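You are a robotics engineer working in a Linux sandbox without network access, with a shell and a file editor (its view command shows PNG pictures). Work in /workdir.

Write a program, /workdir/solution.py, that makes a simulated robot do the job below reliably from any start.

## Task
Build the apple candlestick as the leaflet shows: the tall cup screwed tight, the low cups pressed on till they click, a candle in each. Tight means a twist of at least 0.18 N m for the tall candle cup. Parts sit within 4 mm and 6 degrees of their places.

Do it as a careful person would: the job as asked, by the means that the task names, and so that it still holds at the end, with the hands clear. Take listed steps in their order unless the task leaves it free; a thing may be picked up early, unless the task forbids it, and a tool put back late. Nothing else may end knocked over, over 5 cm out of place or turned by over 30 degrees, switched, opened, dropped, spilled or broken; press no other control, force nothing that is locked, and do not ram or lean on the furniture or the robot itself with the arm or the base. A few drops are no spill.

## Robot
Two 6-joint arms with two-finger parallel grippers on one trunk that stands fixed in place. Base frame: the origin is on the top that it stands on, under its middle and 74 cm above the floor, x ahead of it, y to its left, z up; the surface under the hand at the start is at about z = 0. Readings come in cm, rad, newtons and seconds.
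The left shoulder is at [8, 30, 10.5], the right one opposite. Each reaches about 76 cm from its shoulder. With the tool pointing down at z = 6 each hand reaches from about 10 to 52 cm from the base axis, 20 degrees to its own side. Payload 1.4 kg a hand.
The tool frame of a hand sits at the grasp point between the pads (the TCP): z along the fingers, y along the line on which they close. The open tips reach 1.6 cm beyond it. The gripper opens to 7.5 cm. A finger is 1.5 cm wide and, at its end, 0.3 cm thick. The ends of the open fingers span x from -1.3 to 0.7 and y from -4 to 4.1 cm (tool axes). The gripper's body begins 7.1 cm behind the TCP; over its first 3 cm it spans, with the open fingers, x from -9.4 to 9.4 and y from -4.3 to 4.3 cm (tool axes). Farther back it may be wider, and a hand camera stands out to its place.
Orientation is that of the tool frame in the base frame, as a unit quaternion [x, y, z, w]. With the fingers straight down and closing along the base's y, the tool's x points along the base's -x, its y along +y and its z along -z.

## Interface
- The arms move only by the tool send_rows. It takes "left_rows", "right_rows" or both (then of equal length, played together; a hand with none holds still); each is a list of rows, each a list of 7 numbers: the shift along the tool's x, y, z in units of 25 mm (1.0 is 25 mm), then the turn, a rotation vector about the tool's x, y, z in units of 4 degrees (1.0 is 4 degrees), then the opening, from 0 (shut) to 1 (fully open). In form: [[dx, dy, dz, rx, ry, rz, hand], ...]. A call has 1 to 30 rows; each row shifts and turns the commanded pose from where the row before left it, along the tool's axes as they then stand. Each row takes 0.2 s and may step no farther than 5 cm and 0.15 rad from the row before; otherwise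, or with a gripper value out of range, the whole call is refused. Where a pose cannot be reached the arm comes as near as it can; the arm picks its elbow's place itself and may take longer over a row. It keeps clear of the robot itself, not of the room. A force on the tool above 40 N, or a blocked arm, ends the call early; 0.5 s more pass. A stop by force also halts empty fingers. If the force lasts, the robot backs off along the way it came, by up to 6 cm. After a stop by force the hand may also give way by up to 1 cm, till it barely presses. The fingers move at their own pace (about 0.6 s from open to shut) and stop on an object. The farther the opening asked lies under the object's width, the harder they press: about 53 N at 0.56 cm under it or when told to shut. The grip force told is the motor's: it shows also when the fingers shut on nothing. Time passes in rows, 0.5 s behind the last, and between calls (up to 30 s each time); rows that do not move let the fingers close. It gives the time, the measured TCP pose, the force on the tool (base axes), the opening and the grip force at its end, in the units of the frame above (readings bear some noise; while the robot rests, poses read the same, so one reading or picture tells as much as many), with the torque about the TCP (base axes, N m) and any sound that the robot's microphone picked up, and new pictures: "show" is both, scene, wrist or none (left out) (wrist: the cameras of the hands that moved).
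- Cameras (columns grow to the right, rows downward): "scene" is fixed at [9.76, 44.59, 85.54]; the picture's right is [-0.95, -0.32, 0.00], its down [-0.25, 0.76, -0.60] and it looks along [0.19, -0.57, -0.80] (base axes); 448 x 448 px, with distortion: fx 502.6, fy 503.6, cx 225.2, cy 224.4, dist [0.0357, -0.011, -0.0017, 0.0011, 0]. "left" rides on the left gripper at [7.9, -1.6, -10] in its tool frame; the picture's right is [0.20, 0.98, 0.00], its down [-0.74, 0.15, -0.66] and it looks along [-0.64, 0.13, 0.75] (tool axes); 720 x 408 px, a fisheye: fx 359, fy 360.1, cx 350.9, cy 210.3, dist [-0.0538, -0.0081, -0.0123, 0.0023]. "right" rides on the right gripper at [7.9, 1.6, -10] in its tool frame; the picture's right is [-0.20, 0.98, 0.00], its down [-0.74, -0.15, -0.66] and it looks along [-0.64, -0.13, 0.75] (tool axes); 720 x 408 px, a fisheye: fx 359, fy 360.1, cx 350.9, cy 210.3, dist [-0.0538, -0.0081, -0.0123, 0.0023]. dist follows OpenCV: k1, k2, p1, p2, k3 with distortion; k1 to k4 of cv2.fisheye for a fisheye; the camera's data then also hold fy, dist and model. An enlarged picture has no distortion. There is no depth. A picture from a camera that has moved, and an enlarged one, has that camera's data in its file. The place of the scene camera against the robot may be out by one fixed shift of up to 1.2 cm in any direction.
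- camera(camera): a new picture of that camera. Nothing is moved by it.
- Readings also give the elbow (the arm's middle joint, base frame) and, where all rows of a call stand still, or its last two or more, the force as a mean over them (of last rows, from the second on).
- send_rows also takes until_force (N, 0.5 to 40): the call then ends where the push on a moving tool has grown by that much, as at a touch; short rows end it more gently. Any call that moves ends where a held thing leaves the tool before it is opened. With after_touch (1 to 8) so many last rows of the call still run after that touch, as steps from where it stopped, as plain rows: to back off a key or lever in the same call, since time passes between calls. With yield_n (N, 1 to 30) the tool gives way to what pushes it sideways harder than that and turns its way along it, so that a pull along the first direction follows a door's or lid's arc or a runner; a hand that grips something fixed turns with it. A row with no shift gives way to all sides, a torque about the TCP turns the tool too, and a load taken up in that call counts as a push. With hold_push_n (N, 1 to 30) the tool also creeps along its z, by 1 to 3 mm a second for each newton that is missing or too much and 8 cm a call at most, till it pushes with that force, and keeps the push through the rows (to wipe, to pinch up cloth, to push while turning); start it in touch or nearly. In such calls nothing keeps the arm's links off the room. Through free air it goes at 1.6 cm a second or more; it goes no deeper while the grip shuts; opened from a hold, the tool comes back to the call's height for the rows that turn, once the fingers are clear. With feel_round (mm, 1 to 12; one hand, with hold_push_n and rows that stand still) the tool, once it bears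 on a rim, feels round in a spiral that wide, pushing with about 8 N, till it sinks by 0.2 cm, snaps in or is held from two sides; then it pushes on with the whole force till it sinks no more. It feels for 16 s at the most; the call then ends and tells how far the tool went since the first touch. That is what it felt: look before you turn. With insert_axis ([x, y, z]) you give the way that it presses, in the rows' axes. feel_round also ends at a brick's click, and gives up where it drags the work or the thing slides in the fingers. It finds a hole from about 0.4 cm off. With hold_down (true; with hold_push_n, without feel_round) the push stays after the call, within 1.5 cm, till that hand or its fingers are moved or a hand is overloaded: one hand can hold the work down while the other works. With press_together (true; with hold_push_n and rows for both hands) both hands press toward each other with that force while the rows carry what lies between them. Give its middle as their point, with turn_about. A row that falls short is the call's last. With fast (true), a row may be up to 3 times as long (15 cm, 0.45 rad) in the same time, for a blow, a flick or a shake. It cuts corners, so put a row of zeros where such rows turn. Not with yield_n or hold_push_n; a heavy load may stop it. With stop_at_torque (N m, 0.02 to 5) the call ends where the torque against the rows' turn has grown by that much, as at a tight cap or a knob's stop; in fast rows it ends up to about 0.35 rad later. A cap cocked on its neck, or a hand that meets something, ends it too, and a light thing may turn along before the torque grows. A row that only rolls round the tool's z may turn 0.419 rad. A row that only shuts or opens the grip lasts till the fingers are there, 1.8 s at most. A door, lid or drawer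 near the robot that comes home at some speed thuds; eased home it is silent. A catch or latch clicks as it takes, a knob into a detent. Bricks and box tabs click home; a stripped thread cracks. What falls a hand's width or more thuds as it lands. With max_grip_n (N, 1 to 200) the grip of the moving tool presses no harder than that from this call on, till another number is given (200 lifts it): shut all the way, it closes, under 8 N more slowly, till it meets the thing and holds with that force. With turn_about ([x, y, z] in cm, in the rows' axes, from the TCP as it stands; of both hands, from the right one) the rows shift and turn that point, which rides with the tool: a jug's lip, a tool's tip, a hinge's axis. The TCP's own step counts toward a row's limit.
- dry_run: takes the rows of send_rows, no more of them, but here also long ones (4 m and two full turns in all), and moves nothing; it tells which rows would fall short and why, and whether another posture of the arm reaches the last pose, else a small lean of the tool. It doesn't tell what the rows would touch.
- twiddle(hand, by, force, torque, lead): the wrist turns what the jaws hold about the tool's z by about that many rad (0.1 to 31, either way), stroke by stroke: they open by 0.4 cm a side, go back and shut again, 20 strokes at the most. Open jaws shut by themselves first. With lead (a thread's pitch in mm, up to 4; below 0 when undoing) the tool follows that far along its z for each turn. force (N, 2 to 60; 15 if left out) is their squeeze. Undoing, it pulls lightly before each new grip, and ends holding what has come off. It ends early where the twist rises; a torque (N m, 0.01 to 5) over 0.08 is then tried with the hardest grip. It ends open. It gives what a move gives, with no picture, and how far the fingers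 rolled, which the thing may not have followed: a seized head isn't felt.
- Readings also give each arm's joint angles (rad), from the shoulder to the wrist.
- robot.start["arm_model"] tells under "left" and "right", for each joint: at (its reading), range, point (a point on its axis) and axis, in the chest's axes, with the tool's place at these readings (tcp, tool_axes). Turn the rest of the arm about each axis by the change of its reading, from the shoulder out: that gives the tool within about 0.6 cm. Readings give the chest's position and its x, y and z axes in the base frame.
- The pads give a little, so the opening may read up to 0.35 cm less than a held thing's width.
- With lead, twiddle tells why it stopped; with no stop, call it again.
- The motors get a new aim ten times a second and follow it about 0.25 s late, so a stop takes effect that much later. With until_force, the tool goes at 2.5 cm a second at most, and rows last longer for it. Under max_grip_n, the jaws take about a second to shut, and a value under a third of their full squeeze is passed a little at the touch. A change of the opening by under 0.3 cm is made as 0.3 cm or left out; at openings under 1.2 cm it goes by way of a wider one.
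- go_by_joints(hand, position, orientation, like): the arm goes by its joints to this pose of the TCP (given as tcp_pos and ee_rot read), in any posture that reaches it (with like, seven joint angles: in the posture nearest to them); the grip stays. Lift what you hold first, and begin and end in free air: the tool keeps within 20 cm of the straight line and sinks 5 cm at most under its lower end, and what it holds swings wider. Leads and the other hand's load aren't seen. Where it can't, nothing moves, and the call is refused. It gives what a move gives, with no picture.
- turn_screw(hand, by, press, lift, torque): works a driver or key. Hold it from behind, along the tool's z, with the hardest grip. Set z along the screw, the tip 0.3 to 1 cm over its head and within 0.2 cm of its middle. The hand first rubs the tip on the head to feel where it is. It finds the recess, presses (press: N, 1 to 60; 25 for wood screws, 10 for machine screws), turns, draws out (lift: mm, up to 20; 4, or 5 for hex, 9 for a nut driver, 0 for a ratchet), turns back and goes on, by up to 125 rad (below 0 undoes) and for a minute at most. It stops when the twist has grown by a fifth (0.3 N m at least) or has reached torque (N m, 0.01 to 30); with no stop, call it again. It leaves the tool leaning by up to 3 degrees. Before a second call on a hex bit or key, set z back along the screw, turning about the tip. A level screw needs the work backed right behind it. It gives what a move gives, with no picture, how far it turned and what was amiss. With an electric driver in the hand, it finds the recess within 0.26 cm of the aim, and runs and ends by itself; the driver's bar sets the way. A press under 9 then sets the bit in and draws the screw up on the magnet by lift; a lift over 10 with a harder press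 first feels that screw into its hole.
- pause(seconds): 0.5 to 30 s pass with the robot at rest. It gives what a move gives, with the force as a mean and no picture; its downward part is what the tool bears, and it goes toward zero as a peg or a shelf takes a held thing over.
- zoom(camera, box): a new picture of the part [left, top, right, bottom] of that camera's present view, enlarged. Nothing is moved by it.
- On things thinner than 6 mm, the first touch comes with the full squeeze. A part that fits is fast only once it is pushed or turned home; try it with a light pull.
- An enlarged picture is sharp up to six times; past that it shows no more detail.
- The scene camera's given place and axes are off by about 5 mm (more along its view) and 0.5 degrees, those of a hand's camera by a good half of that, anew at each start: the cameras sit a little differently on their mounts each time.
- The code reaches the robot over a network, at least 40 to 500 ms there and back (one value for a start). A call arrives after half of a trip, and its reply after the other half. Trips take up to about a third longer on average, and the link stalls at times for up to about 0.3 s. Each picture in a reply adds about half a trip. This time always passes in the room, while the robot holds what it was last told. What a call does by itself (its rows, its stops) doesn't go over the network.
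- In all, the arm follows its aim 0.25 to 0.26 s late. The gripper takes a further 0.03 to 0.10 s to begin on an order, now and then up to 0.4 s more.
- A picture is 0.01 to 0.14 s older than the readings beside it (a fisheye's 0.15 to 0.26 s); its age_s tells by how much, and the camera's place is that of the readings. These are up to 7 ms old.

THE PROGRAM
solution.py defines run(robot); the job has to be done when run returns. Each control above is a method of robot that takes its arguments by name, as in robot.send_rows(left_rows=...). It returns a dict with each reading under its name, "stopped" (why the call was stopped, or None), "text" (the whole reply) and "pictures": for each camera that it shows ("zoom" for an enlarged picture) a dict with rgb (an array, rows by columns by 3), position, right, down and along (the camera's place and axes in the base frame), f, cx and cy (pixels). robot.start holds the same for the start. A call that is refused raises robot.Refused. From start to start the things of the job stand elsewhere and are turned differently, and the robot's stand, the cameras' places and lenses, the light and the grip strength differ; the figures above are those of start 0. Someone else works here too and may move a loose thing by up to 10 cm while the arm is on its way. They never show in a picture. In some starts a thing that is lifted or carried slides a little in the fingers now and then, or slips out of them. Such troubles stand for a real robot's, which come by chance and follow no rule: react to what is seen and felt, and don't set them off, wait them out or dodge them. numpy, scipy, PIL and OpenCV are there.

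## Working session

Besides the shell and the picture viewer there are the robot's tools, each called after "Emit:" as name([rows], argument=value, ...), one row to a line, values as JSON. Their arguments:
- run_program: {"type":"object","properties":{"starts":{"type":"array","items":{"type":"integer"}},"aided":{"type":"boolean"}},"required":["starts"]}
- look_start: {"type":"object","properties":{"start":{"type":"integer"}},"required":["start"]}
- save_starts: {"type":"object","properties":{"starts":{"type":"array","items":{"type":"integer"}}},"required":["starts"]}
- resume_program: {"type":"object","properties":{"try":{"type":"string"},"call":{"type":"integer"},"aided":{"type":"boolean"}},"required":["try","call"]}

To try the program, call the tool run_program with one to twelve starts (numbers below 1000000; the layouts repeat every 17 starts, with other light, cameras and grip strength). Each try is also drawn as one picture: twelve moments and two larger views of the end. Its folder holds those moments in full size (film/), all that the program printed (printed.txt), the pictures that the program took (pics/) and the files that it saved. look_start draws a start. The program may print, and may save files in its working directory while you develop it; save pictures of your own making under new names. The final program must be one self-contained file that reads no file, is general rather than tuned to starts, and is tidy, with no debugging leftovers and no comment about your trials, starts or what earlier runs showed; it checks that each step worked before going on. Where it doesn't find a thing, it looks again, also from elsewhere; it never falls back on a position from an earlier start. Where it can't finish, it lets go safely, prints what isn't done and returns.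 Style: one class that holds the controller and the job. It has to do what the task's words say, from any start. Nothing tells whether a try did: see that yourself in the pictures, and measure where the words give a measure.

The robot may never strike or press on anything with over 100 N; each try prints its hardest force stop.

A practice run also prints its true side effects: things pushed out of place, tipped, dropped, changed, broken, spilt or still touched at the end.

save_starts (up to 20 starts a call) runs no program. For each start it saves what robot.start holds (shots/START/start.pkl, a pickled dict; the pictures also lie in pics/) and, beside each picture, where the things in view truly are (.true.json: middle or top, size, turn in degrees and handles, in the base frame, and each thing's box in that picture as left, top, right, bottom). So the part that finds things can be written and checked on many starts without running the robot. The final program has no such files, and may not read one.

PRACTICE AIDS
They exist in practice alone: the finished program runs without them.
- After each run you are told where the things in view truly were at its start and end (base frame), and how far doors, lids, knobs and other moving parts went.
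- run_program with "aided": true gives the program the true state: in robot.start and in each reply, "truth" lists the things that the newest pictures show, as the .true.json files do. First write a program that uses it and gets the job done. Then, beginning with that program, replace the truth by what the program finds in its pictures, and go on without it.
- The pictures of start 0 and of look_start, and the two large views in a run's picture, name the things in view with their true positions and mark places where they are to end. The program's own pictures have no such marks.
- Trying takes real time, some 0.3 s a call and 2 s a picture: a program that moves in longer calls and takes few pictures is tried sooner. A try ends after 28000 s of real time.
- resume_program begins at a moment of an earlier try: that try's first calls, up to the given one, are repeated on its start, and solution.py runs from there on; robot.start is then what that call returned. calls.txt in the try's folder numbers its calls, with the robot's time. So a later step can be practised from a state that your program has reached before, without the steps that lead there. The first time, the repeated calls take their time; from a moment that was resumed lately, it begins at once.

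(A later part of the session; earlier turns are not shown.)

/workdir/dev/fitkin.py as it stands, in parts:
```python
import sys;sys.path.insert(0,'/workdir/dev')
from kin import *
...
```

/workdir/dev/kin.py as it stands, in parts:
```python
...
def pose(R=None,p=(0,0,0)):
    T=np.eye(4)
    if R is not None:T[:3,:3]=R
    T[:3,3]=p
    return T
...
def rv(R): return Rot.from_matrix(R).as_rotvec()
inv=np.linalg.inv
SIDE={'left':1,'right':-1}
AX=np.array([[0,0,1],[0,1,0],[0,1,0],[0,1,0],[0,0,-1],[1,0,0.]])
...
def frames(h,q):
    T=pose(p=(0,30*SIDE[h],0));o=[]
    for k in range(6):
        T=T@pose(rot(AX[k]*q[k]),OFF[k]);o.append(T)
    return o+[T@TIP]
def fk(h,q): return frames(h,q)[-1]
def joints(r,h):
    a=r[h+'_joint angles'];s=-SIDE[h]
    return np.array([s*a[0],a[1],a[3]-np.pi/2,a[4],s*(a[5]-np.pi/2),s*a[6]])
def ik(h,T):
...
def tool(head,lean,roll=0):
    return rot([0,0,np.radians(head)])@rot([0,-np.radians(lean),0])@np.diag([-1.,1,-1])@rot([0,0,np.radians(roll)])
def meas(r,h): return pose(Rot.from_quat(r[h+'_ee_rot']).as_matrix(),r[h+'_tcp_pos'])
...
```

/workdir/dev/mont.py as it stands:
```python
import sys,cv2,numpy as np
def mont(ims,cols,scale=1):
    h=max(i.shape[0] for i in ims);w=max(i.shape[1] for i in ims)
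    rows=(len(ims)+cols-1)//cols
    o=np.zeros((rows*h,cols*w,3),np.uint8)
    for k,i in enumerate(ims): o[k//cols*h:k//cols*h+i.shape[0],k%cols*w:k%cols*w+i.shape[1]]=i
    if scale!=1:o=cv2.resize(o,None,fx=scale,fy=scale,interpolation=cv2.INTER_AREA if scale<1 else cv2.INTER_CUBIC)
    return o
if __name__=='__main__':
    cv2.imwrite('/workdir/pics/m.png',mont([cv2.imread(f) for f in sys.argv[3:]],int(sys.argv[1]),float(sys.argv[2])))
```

```bash
cd /workdir; cat > /tmp/a.py <<'E'
import sys;sys.path.insert(0,'/workdir/dev')
from kin import *
from mont import mont
CAM,log=pickle.load(open('runs/005_start2/log.pkl','rb'))
print([(i,l['tag'][:9]) for i,l in enumerate(log) if l['tag']!='survey'])
def lab(i):
    a=log[i]['z']['rgb'][:,:,::-1].copy();cv2.putText(a,str(i),(10,60),0,2,(255,0,255),4);return a
cv2.imwrite('pics/m.png',mont([lab(i) for i,l in enumerate(log) if l['tag']=='survey'],7,0.33));print(log[0]['z']['f'])
E
python3 /tmp/a.py
```

```text
[(3, 'short can'), (5, 'red apple'), (6, 'tall cand'), (8, 'short can'), (11, 'candlesti'), (12, 'red apple'), (13, 'short can'), (14, 'tall cand'), (15, 'low candl'), (17, 'candlesti'), (18, 'tall cand'), (20, 'candlesti'), (21, 'red apple'), (22, 'tall cand'), (23, 'low candl'), (26, 'short can'), (28, 'candlesti'), (29, 'red apple'), (30, 'tall cand'), (32, 'candlesti'), (33, 'tall cand'), (35, 'candlesti'), (36, 'short can'), (37, 'tall cand'), (38, 'low candl'), (43, 'red apple'), (44, 'tall cand'), (46, 'short can'), (49, 'candlesti'), (50, 'red apple'), (51, 'short can'), (52, 'tall cand'), (53, 'low candl'), (55, 'short can'), (56, 'low candl'), (58, 'candlesti'), (59, 'tall cand'), (60, 'low candl'), (64, 'candlesti'), (65, 'tall cand'), (66, 'low candl'), (68, 'candlesti'), (69, 'tall cand'), (70, 'low candl'),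 (72, 'candlesti'), (73, 'red apple'), (74, 'short can'), (75, 'short can'), (76, 'tall cand'), (77, 'low candl'), (78, 'grip'), (79, 'own'), (80, 'grip'), (81, 'own'), (82, 'grip'), (83, 'own'), (84, 'grip'), (85, 'own'), (86, 'grip'), (87, 'own'), (88, 'grip'), (89, 'own')]
415.4
```

View /workdir/pics/m.png

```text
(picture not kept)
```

```bash
cd /workdir
cat > /tmp/a.py <<'E'
import sys;sys.path.insert(0,'/workdir/dev')
from kin import *
from mont import mont
CAM,log=pickle.load(open('runs/005_start2/log.pkl','rb'))
for i,l in enumerate(log):
    for t in l['r']['text'].split('\n'):
        if 'reach' in t:print(i,t)
def lab(i):
    a=log[i]['z']['rgb'][:,:,::-1].copy();cv2.putText(a,str(i),(10,60),0,2,(255,0,255),4);return a
cv2.imwrite('pics/m.png',mont([lab(i) for i in (78,80,82,86,88,81,32,68,52,60,22,21)],4,0.6))
E
python3 /tmp/a.py
```

```text
(no output)
```

View /workdir/pics/m.png

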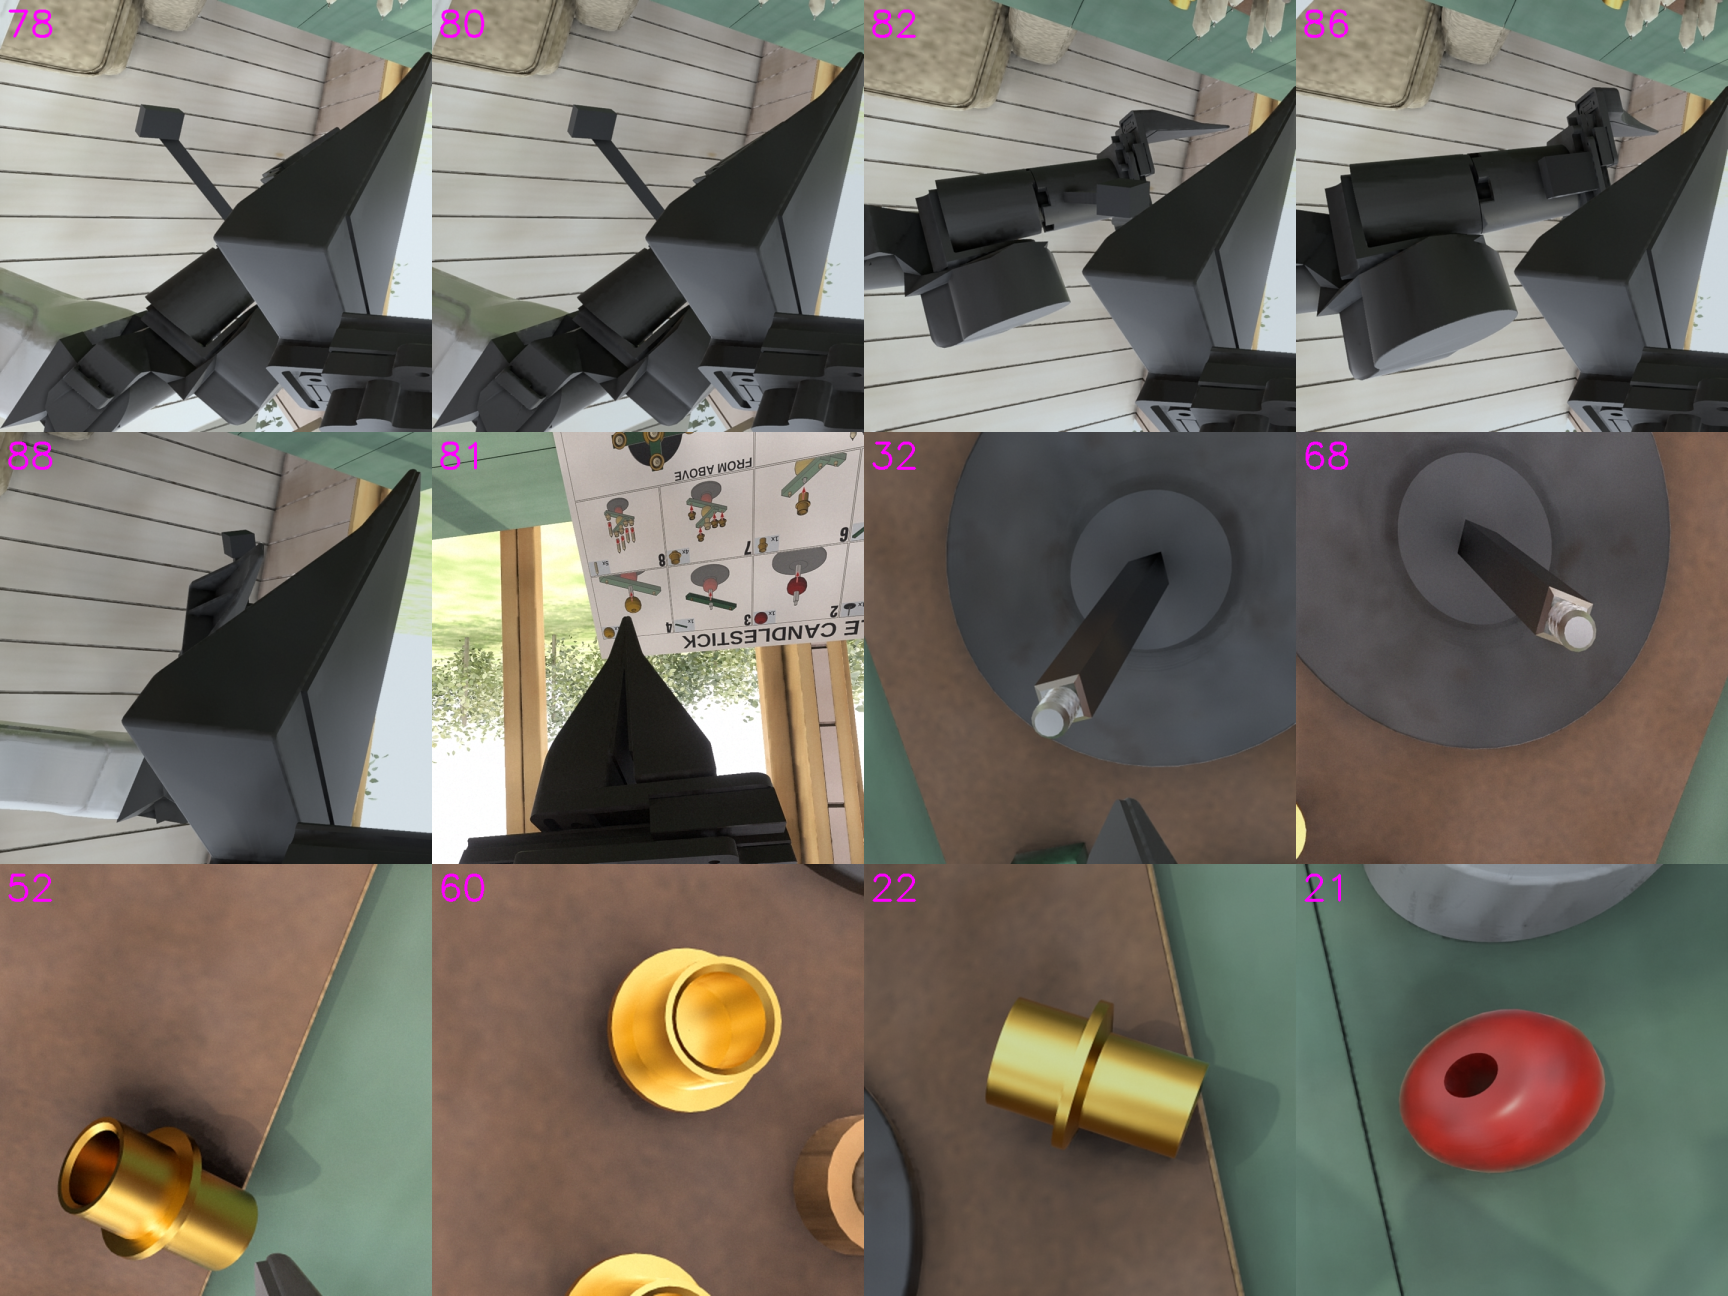

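```bash
cd /workdir; cat > /tmp/a.py <<'E'
import sys;sys.path.insert(0,'/workdir/dev')
from kin import *
for d in ('runs/004_start5','runs/004_start3','runs/005_start2'):
  CAM,log=pickle.load(open(d+'/log.pkl','rb'))
  for h in SIDE:
    L=[l for l in log if l['h']==h and l.get('tag','survey')=='survey']
    Qc=np.array([ik(h,l['cmd']) for l in L]);Q=np.array([ik(h,meas(l['r'],h)) for l in L]);Qj=np.array([joints(l['r'],h) for l in L])
    tau=[]
    for l,q in zip(L,Q):
        F=frames(h,q);tau.append([(F[k][:3,:3]@AX[k])@(np.cross((F[6][:3,3]-F[k][:3,3])/100,l['r'][h+'_contact_force'])+l['r'][h+'_torque']) for k in range(6)])
    tau=np.array(tau);e=Qc-Q;s=np.sign(np.diff(Qc,axis=0))
    print(h,'lag',np.degrees(np.median(e[1:]*s,0)).round(2),'sd',np.degrees(np.std(e[1:]*s,0)).round(2),'mean',np.degrees(e.mean(0)).round(2))
    print('   kp',np.array([np.polyfit(e[:,k],-tau[:,k],1)[0] for k in range(6)]).round(1),'corr',np.array([np.corrcoef(e[:,k],-tau[:,k])[0,1] for k in range(6)]).round(2),'q-qj',np.degrees((Q-Qj).mean(0)).round(2),np.degrees((Q-Qj).std(0)).round(2))
E
python3 /tmp/a.py
cat dev/kin.py > solution.py; cat >> solution.py <<'E'
def run(robot):
    out=open('log.txt','w');r=robot.start;h='right';log=[]
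    cmd={h:meas(r,h) for h in SIDE}
    def rep(r,n):
        q=ik(h,meas(r,h));F=frames(h,q)
        tau=np.array([(F[k][:3,:3]@AX[k])@(np.cross((F[6][:3,3]-F[k][:3,3])/100,r[h+'_contact_force'])+r[h+'_torque']) for k in range(6)])
        print(n,r['clock'],r[h+'_tcp_pos'],'e',np.degrees(ik(h,cmd[h])-q).round(2),'tau',(-tau).round(2),r[h+'_contact_force'],r['stopped'] or '',file=out)
    def go(q1,g=0,n=None,still=2,**kw):
        q0=ik(h,cmd[h]);n=n or int(max(np.abs(q1-q0).sum()/0.11,2))+3
        rows=[]
        for i in range(1,n+1):
            u=i/n;u=0.5*u+0.5*(3*u*u-2*u**3)
            N=fk(h,q0+(q1-q0)*u);D=inv(cmd[h])@N;cmd[h]=N
            rows.append([*(D[:3,3]/2.5),*(np.degrees(rv(D[:3,:3]))/4),g])
        rows+=[[0]*6+[g]]*still
        for i in range(0,len(rows),30):
            r=robot.send_rows(**{h+'_rows':np.array(rows[i:i+30]).tolist()},**kw)
        return r
    def gbj(T):
        cmd[h]=T;return robot.go_by_joints(hand=h,position=T[:3,3].tolist(),orientation=Rot.from_matrix(T[:3,:3]).as_quat().tolist())
    T=pose(tool(0,35),[46,-33,14]);q=ik(h,T)
    rep(gbj(T),'gbj');rep(go(q,n=1),'0');rep(go(q,n=1),'0');rep(gbj(T),'gbj');rep(go(q,n=1),'0')
    for d in (2,2.2,2.4,2.6,2.2,1.8,1.4,1.2,1.0,0.8,-2):
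        rep(go(q+np.radians(d),n=2),d)
    T=pose(tool(0,35),[46,-33,3.5]);rep(go(ik(h,T)),'low')
    for z in (2,1,0,-1,-2,-3):
        T[2,3]=z;rep(go(ik(h,T),n=3),z)
    T[1,3]+=1.5;rep(go(ik(h,T),n=3),'side');T[1,3]-=1.5
    T[2,3]=3;rep(go(ik(h,T),n=5),'up')
    T[2,3]=-3;rep(go(ik(h,T),n=12,until_force=4),'until')
    rep(go(ik(h,T),n=1),'0')
    T=pose(tool(0,35),[46,-33,3.5]);rep(go(ik(h,T)),'up');rep(gbj(T),'gbj')
    r=go(ik(h,T),n=1,still=25,hold_push_n=15);rep(r,'hold');print(r['text'][500:],file=out);rep(go(ik(h,T),n=1),'0')
    out.close()
E
```

```text
left lag [0.27 0.52 0.57 0.33 0.4  0.51] sd [0.18 0.17 0.18 0.2  0.19 0.22] mean [-0.04 -0.01 -0.09  0.12 -0.03 -0.02]
   kp [  2.1 -12.7  22.9  11.2   1.5   1.3] corr [ 0.07 -0.55  0.71  0.42  0.12  0.33] q-qj [-0.01  0.01 -0.01  0.01 -0.01  0.  ] [0.06 0.05 0.07 0.06 0.07 0.06]
right lag [0.28 0.39 0.41 0.44 0.45 0.49] sd [0.21 0.19 0.35 0.31 0.18 0.17] mean [ 0.13  0.07 -0.18 -0.1   0.08  0.09]
   kp [ 8.6 -8.3 19.6  8.3 -3.3  2.1] corr [ 0.33 -0.4   0.65  0.39 -0.37  0.48] q-qj [ 0.    0.04 -0.04  0.03 -0.01  0.01] [0.05 0.08 0.09 0.09 0.06 0.06]
left lag [0.33 0.43 0.38 0.52 0.4  0.42] sd [0.13 0.19 0.36 0.31 0.25 0.24] mean [-0.07 -0.05 -0.02  0.1  -0.14 -0.1 ]
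   kp [  8.6 -11.1  20.    4.1  -0.7   2.2] corr [ 0.42 -0.5   0.57  0.18 -0.08  0.56] q-qj [-0.02  0.01 -0.    0.01 -0.03 -0.01] [0.04 0.07 0.1  0.06 0.07 0.06]
right lag [0.37 0.46 0.48 0.41 0.45 0.46] sd [0.19 0.21 0.32 0.29 0.2  0.19] mean [ 0.15  0.03 -0.13 -0.1   0.16  0.14]
   kp [  8.2 -12.8  23.6   5.    0.7   0.7] corr [ 0.24 -0.65  0.77  0.21  0.06  0.15] q-qj [-0.   -0.01 -0.02 -0.01  0.03  0.03] [0.06 0.06 0.09 0.06 0.09 0.07]
left lag [0.28 0.38 0.48 0.07 0.67 0.35] sd [0.25 0.34 0.31 0.26 0.26 0.32] mean [-0.07  0.11 -0.23 -0.07  0.11 -0.14]
   kp [ 5.3  8.7  6.6 -3.1 -1.   3.5] corr [ 0.31  0.59  0.43 -0.13 -0.19  0.58] q-qj [-0.01  0.01  0.01  0.02 -0.    0.01] [0.06 0.08 0.08 0.11 0.07 0.12]
right lag [0.28 0.44 0.72 0.46 0.51 0.41] sd [0.3  0.36 0.22 0.23 0.31 0.31] mean [ 0.02  0.17 -0.21 -0.05 -0.07  0.22]
   kp [  6.5  -6.1  23.4 -10.4   0.3   1.1] corr [ 0.3  -0.4   0.83 -0.42  0.03  0.19] q-qj [-0.01  0.02 -0.06  0.04 -0.02  0.01] [0.07 0.07 0.07 0.06 0.06 0.08]
```

Emit:
run_program(starts=[5])

```text
start 5: the program ran to its end; ended at 51 s after 31 calls; force stops 0; side effects: none; picture: runs/006_start5/film.png
truly, at the start (base frame, cm): candlestick foot middle [32.7, 12.5, 9.1], turned -88.0 degrees; red apple bead middle [17.6, 17.7, 3.5], turned -53.0 degrees; long candle arm middle [38.5, 32.7, 2.5], turned -88.0 degrees; yellow apple bead middle [9.0, 8.2, 2.3], turned -101.0 degrees; short candle arm middle [31.5, 32.5, 2.5], turned -88.0 degrees; short candle middle [33.7, -1.5, 6.2], turned -88.0 degrees; short candle middle [33.9, -7.0, 6.2], turned -88.0 degrees; short candle middle [34.0, -12.4, 6.2], turned -88.0 degrees; short candle middle [39.8, -4.0, 6.2], turned -88.0 degrees; short candle middle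 [40.0, -9.4, 6.2], turned -88.0 degrees; tall candle cup middle [34.0, -17.7, 2.9], turned -179.0 degrees; low candle cup middle [28.1, 0.9, 2.9], turned -88.0 degrees; low candle cup middle [38.5, 1.8, 2.9], turned 165.0 degrees; low candle cup middle [20.2, -16.5, 2.9], turned -70.0 degrees; low candle cup middle [39.5, -17.5, 2.9], turned 5.0 degrees; candlestick work board middle [30.7, 12.5, 1.5], turned -88.0 degrees
truly, at the end (base frame, cm): candlestick foot middle [32.7, 12.5, 9.1], turned -88.0 degrees; red apple bead middle [17.6, 17.7, 3.5], turned -53.0 degrees; long candle arm middle [38.5, 32.7, 2.5], turned -88.0 degrees; yellow apple bead middle [9.0, 8.2, 2.3], turned -101.0 degrees; short candle arm middle [31.5, 32.5, 2.5], turned -88.0 degrees; short candle middle [33.7, -1.5, 6.2], turned -88.0 degrees; short candle middle [33.9, -7.0, 6.2], turned -88.0 degrees; short candle middle [34.0, -12.4, 6.2], turned -88.0 degrees; short candle middle [39.8, -4.0, 6.2], turned -88.0 degrees; short candle middle [40.0, -9.4, 6.2], turned -88.0 degrees; tall candle cup middle [34.0, -17.7, 2.9], turned -179.0 degrees; low candle cup middle [28.1, 0.9, 2.9], turned -88.0 degrees; low candle cup middle [38.5, 1.8, 2.9], turned 165.0 degrees; low candle cup middle [20.2, -16.5, 2.9], turned -70.0 degrees; low candle cup middle [39.5, -17.5, 2.9], turned 5.0 degrees; candlestick work board middle [30.7, 12.5, 1.5], turned -88.0 degrees
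```

```bash
cd /workdir; cat runs/006_start5/log.txt
```

```text
gbj 1.1 [46.2, -32.96, 13.78] e [-0.3  -0.88  0.69 -0.33 -0.71 -0.67] tau [-0.09 -0.16  0.37  0.4   0.04  0.02] [2.0, 0.0, -0.2] 
0 2.8 [46.09, -32.92, 13.76] e [-0.22 -0.56  0.25 -0.12 -0.3  -0.24] tau [ 0.21 -0.2   0.01  0.11 -0.1   0.  ] [0.7, -0.5, -0.4] 
0 4.0 [46.09, -32.92, 13.76] e [-0.22 -0.56  0.25 -0.12 -0.3  -0.24] tau [ 0.01  0.16  0.12  0.02 -0.01 -0.  ] [-0.1, 0.0, 0.4] 
gbj 4.8 [46.08, -32.92, 13.76] e [-0.22 -0.53  0.23 -0.12 -0.3  -0.24] tau [-0.1   0.22  0.14  0.02  0.05 -0.02] [-0.2, 0.3, 0.5] 
0 5.9 [46.08, -32.93, 13.76] e [-0.21 -0.54  0.23 -0.12 -0.29 -0.22] tau [-0.13 -0.01  0.09  0.06  0.08 -0.03] [0.4, 0.3, 0.1] 
2 7.3 [44.9, -32.09, 11.88] e [ 0.11  0.48  0.56  0.43 -0.05  0.43] tau [ 0.1   0.33  0.66  0.39 -0.02 -0.01] [1.4, -0.3, 1.0] 
2.2 8.7 [44.56, -31.98, 11.39] e [0.19 0.54 0.11 0.48 0.1  0.3 ] tau [-0.08  0.02  0.04  0.04  0.02  0.04] [0.1, 0.1, 0.0] 
2.4 10.0 [44.42, -31.96, 11.13] e [0.36 0.6  0.03 0.63 0.27 0.48] tau [-0.28  0.07  0.03 -0.02  0.12 -0.09] [-0.1, 0.9, 0.2] 
2.6 11.4 [44.27, -31.78, 10.95] e [0.2  0.5  0.39 0.26 0.13 0.29] tau [ 0.13  0.4   0.31  0.04 -0.04  0.04] [-0.2, -0.4, 1.1] 
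2.2 12.8 [44.27, -31.87, 10.94] e [ 0.01  0.2  -0.19  0.08 -0.11 -0.17] tau [-0.07  0.06 -0.05 -0.09  0.06 -0.02] [-0.4, 0.2, 0.2] 
1.8 14.1 [44.29, -31.92, 10.96] e [-0.31 -0.15 -0.64 -0.22 -0.44 -0.39] tau [ 0.03 -0.12 -0.23 -0.15 -0.04 -0.  ] [-0.5, 0.0, -0.3] 
1.4 15.5 [44.58, -32.19, 11.28] e [-0.15 -0.57 -0.5  -0.46 -0.32 -0.38] tau [-0.07  0.03  0.15  0.09  0.01 -0.02] [0.5, 0.2, 0.2] 
1.2 16.9 [44.74, -32.2, 11.43] e [-0.28 -0.69 -0.59 -0.38 -0.3  -0.33] tau [-0.39 -0.36 -0.18  0.05  0.17 -0.01] [0.6, 0.9, -1.0] 
1.0 18.2 [44.86, -32.25, 11.71] e [-0.39 -0.59 -0.69 -0.37 -0.39 -0.36] tau [-0.02 -0.57 -0.39 -0.02 -0.    0.01] [0.5, 0.0, -1.5] 
0.8 19.6 [45.0, -32.45, 12.06] e [-0.26 -0.58 -0.53 -0.57 -0.39 -0.29] tau [-0.   -0.06  0.15  0.19 -0.02  0.04] [0.8, -0.1, -0.2] 
-2 20.9 [46.97, -34.01, 16.27] e [-0.36 -0.53 -0.47 -0.46 -0.73 -0.57] tau [-0.25 -0.48 -0.5  -0.2   0.08 -0.01] [-0.1, 0.6, -1.2] 
low 24.1 [46.07, -33.11, 4.0] e [ 0.26  0.62  0.26 -0.38  0.37  0.37] tau [ 0.47  0.    0.    0.   -0.2   0.07] [-0.1, -1.2, 0.0] 
2 25.7 [46.13, -33.05, 2.51] e [ 0.1   0.58  0.35 -0.41  0.2   0.38] tau [ 0.47  0.09 -0.02 -0.05 -0.19  0.08] [-0.5, -1.2, 0.3] 
1 27.2 [46.11, -33.03, 1.51] e [ 0.06  0.65  0.26 -0.39  0.18  0.35] tau [ 0.3  -0.02  0.03  0.01 -0.1   0.03] [0.1, -0.8, 0.0] 
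0 28.8 [46.11, -33.04, 0.52] e [ 0.08  0.7   0.23 -0.41  0.19  0.37] tau [ 0.11  0.04  0.09  0.04 -0.03  0.04] [0.2, -0.4, 0.1] 
-1 30.4 [46.12, -33.02, -0.15] e [ 0.05  1.14  0.56 -1.18  0.17  0.34] tau [ 0.36  1.83  0.89  0.07 -0.12  0.06] [-2.3, -0.8, 5.4] 
-2 31.9 [46.11, -33.01, -0.16] e [ 0.04  2.63  1.2  -3.09  0.15  0.21] tau [ 0.26  4.41  1.24 -0.47 -0.05  0.01] [-8.7, 0.0, 14.0] 
-3 33.5 [46.1, -33.01, -0.17] e [ 0.06  4.34  1.42 -4.52  0.2   0.2 ] tau [ 0.24  6.42  1.11 -1.15  0.01 -0.05] [-15.2, 0.6, 21.2] 
side 35.1 [46.14, -32.86, -0.16] e [ 1.08  4.26  1.46 -4.26 -1.77  1.04] tau [ 1.1   5.64  1.24 -0.78 -0.55  0.17] [-12.6, -1.9, 18.2] 
up 37.0 [45.82, -32.91, 2.36] e [-0.28 -0.74 -0.35  0.32 -0.57 -0.56] tau [ 0.05  0.08 -0.01 -0.05 -0.02  0.  ] [-0.3, -0.1, 0.3] 
until 39.6 [46.29, -32.95, -0.15] e [-0.29  3.6   2.88 -6.05 -0.61 -0.59] tau [-0.25  0.46  0.47  0.19  0.09 -0.06] [0.4, 0.7, 1.1] stopped in row 9 (right hand): the force on the tool changed by as much as was asked; the commanded pose now lies on the row's line, as far along as the tool got
0 40.8 [46.28, -32.97, -0.15] e [-0.08  3.6   2.89 -6.1  -0.09 -0.3 ] tau [ 0.21  0.09 -0.11 -0.1  -0.1   0.04] [-0.7, -0.5, 0.4] 
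up 43.1 [46.08, -32.98, 5.55] e [-0.02  1.12  3.99 -5.81 -0.02 -0.24] tau [-0.01  0.01  0.14  0.12 -0.02 -0.02] [0.5, 0.1, -0.1] 
gbj 43.9 [46.18, -32.97, 4.12] e [-0.05  0.68  0.39 -0.31 -0.05 -0.3 ] tau [ 0.08  0.42  0.64  0.3  -0.06  0.  ] [1.0, -0.2, 1.0] 
hold 49.7 [49.59, -33.09, -0.17] e [ -0.21 -10.46   4.15   7.05   0.15  -0.28] tau [ 0.2   4.38  0.41 -1.05 -0.   -0.06] [-10.9, 0.4, 13.4] 
6]
right_torque: [0.01, 0.04, -0.04]
right_gripper_width: 0.0
right_grasp_force: 40.6
right_joint angles: [-0.084, 0.379, 0.0, 1.981, 0.162, 1.52, -0.066]
right_elbow: [17.7, -31.01, 34.99]
right joints allow a turn about the tool's z of: [2.094, -1.92]
chest position: [0.01, -0.02, 10.49]
chest axes: [[1.0, 0.0, 0.0002], [0.0, 1.0, -0.0001], [-0.0002, 0.0001, 1.0]]
0 50.9 [49.59, -33.09, -0.17] e [ -0.21 -10.46   4.15   7.05   0.15  -0.28] tau [ 0.02  4.22  0.52 -0.9   0.06 -0.05] [-10.0, 0.7, 12.7] 
```

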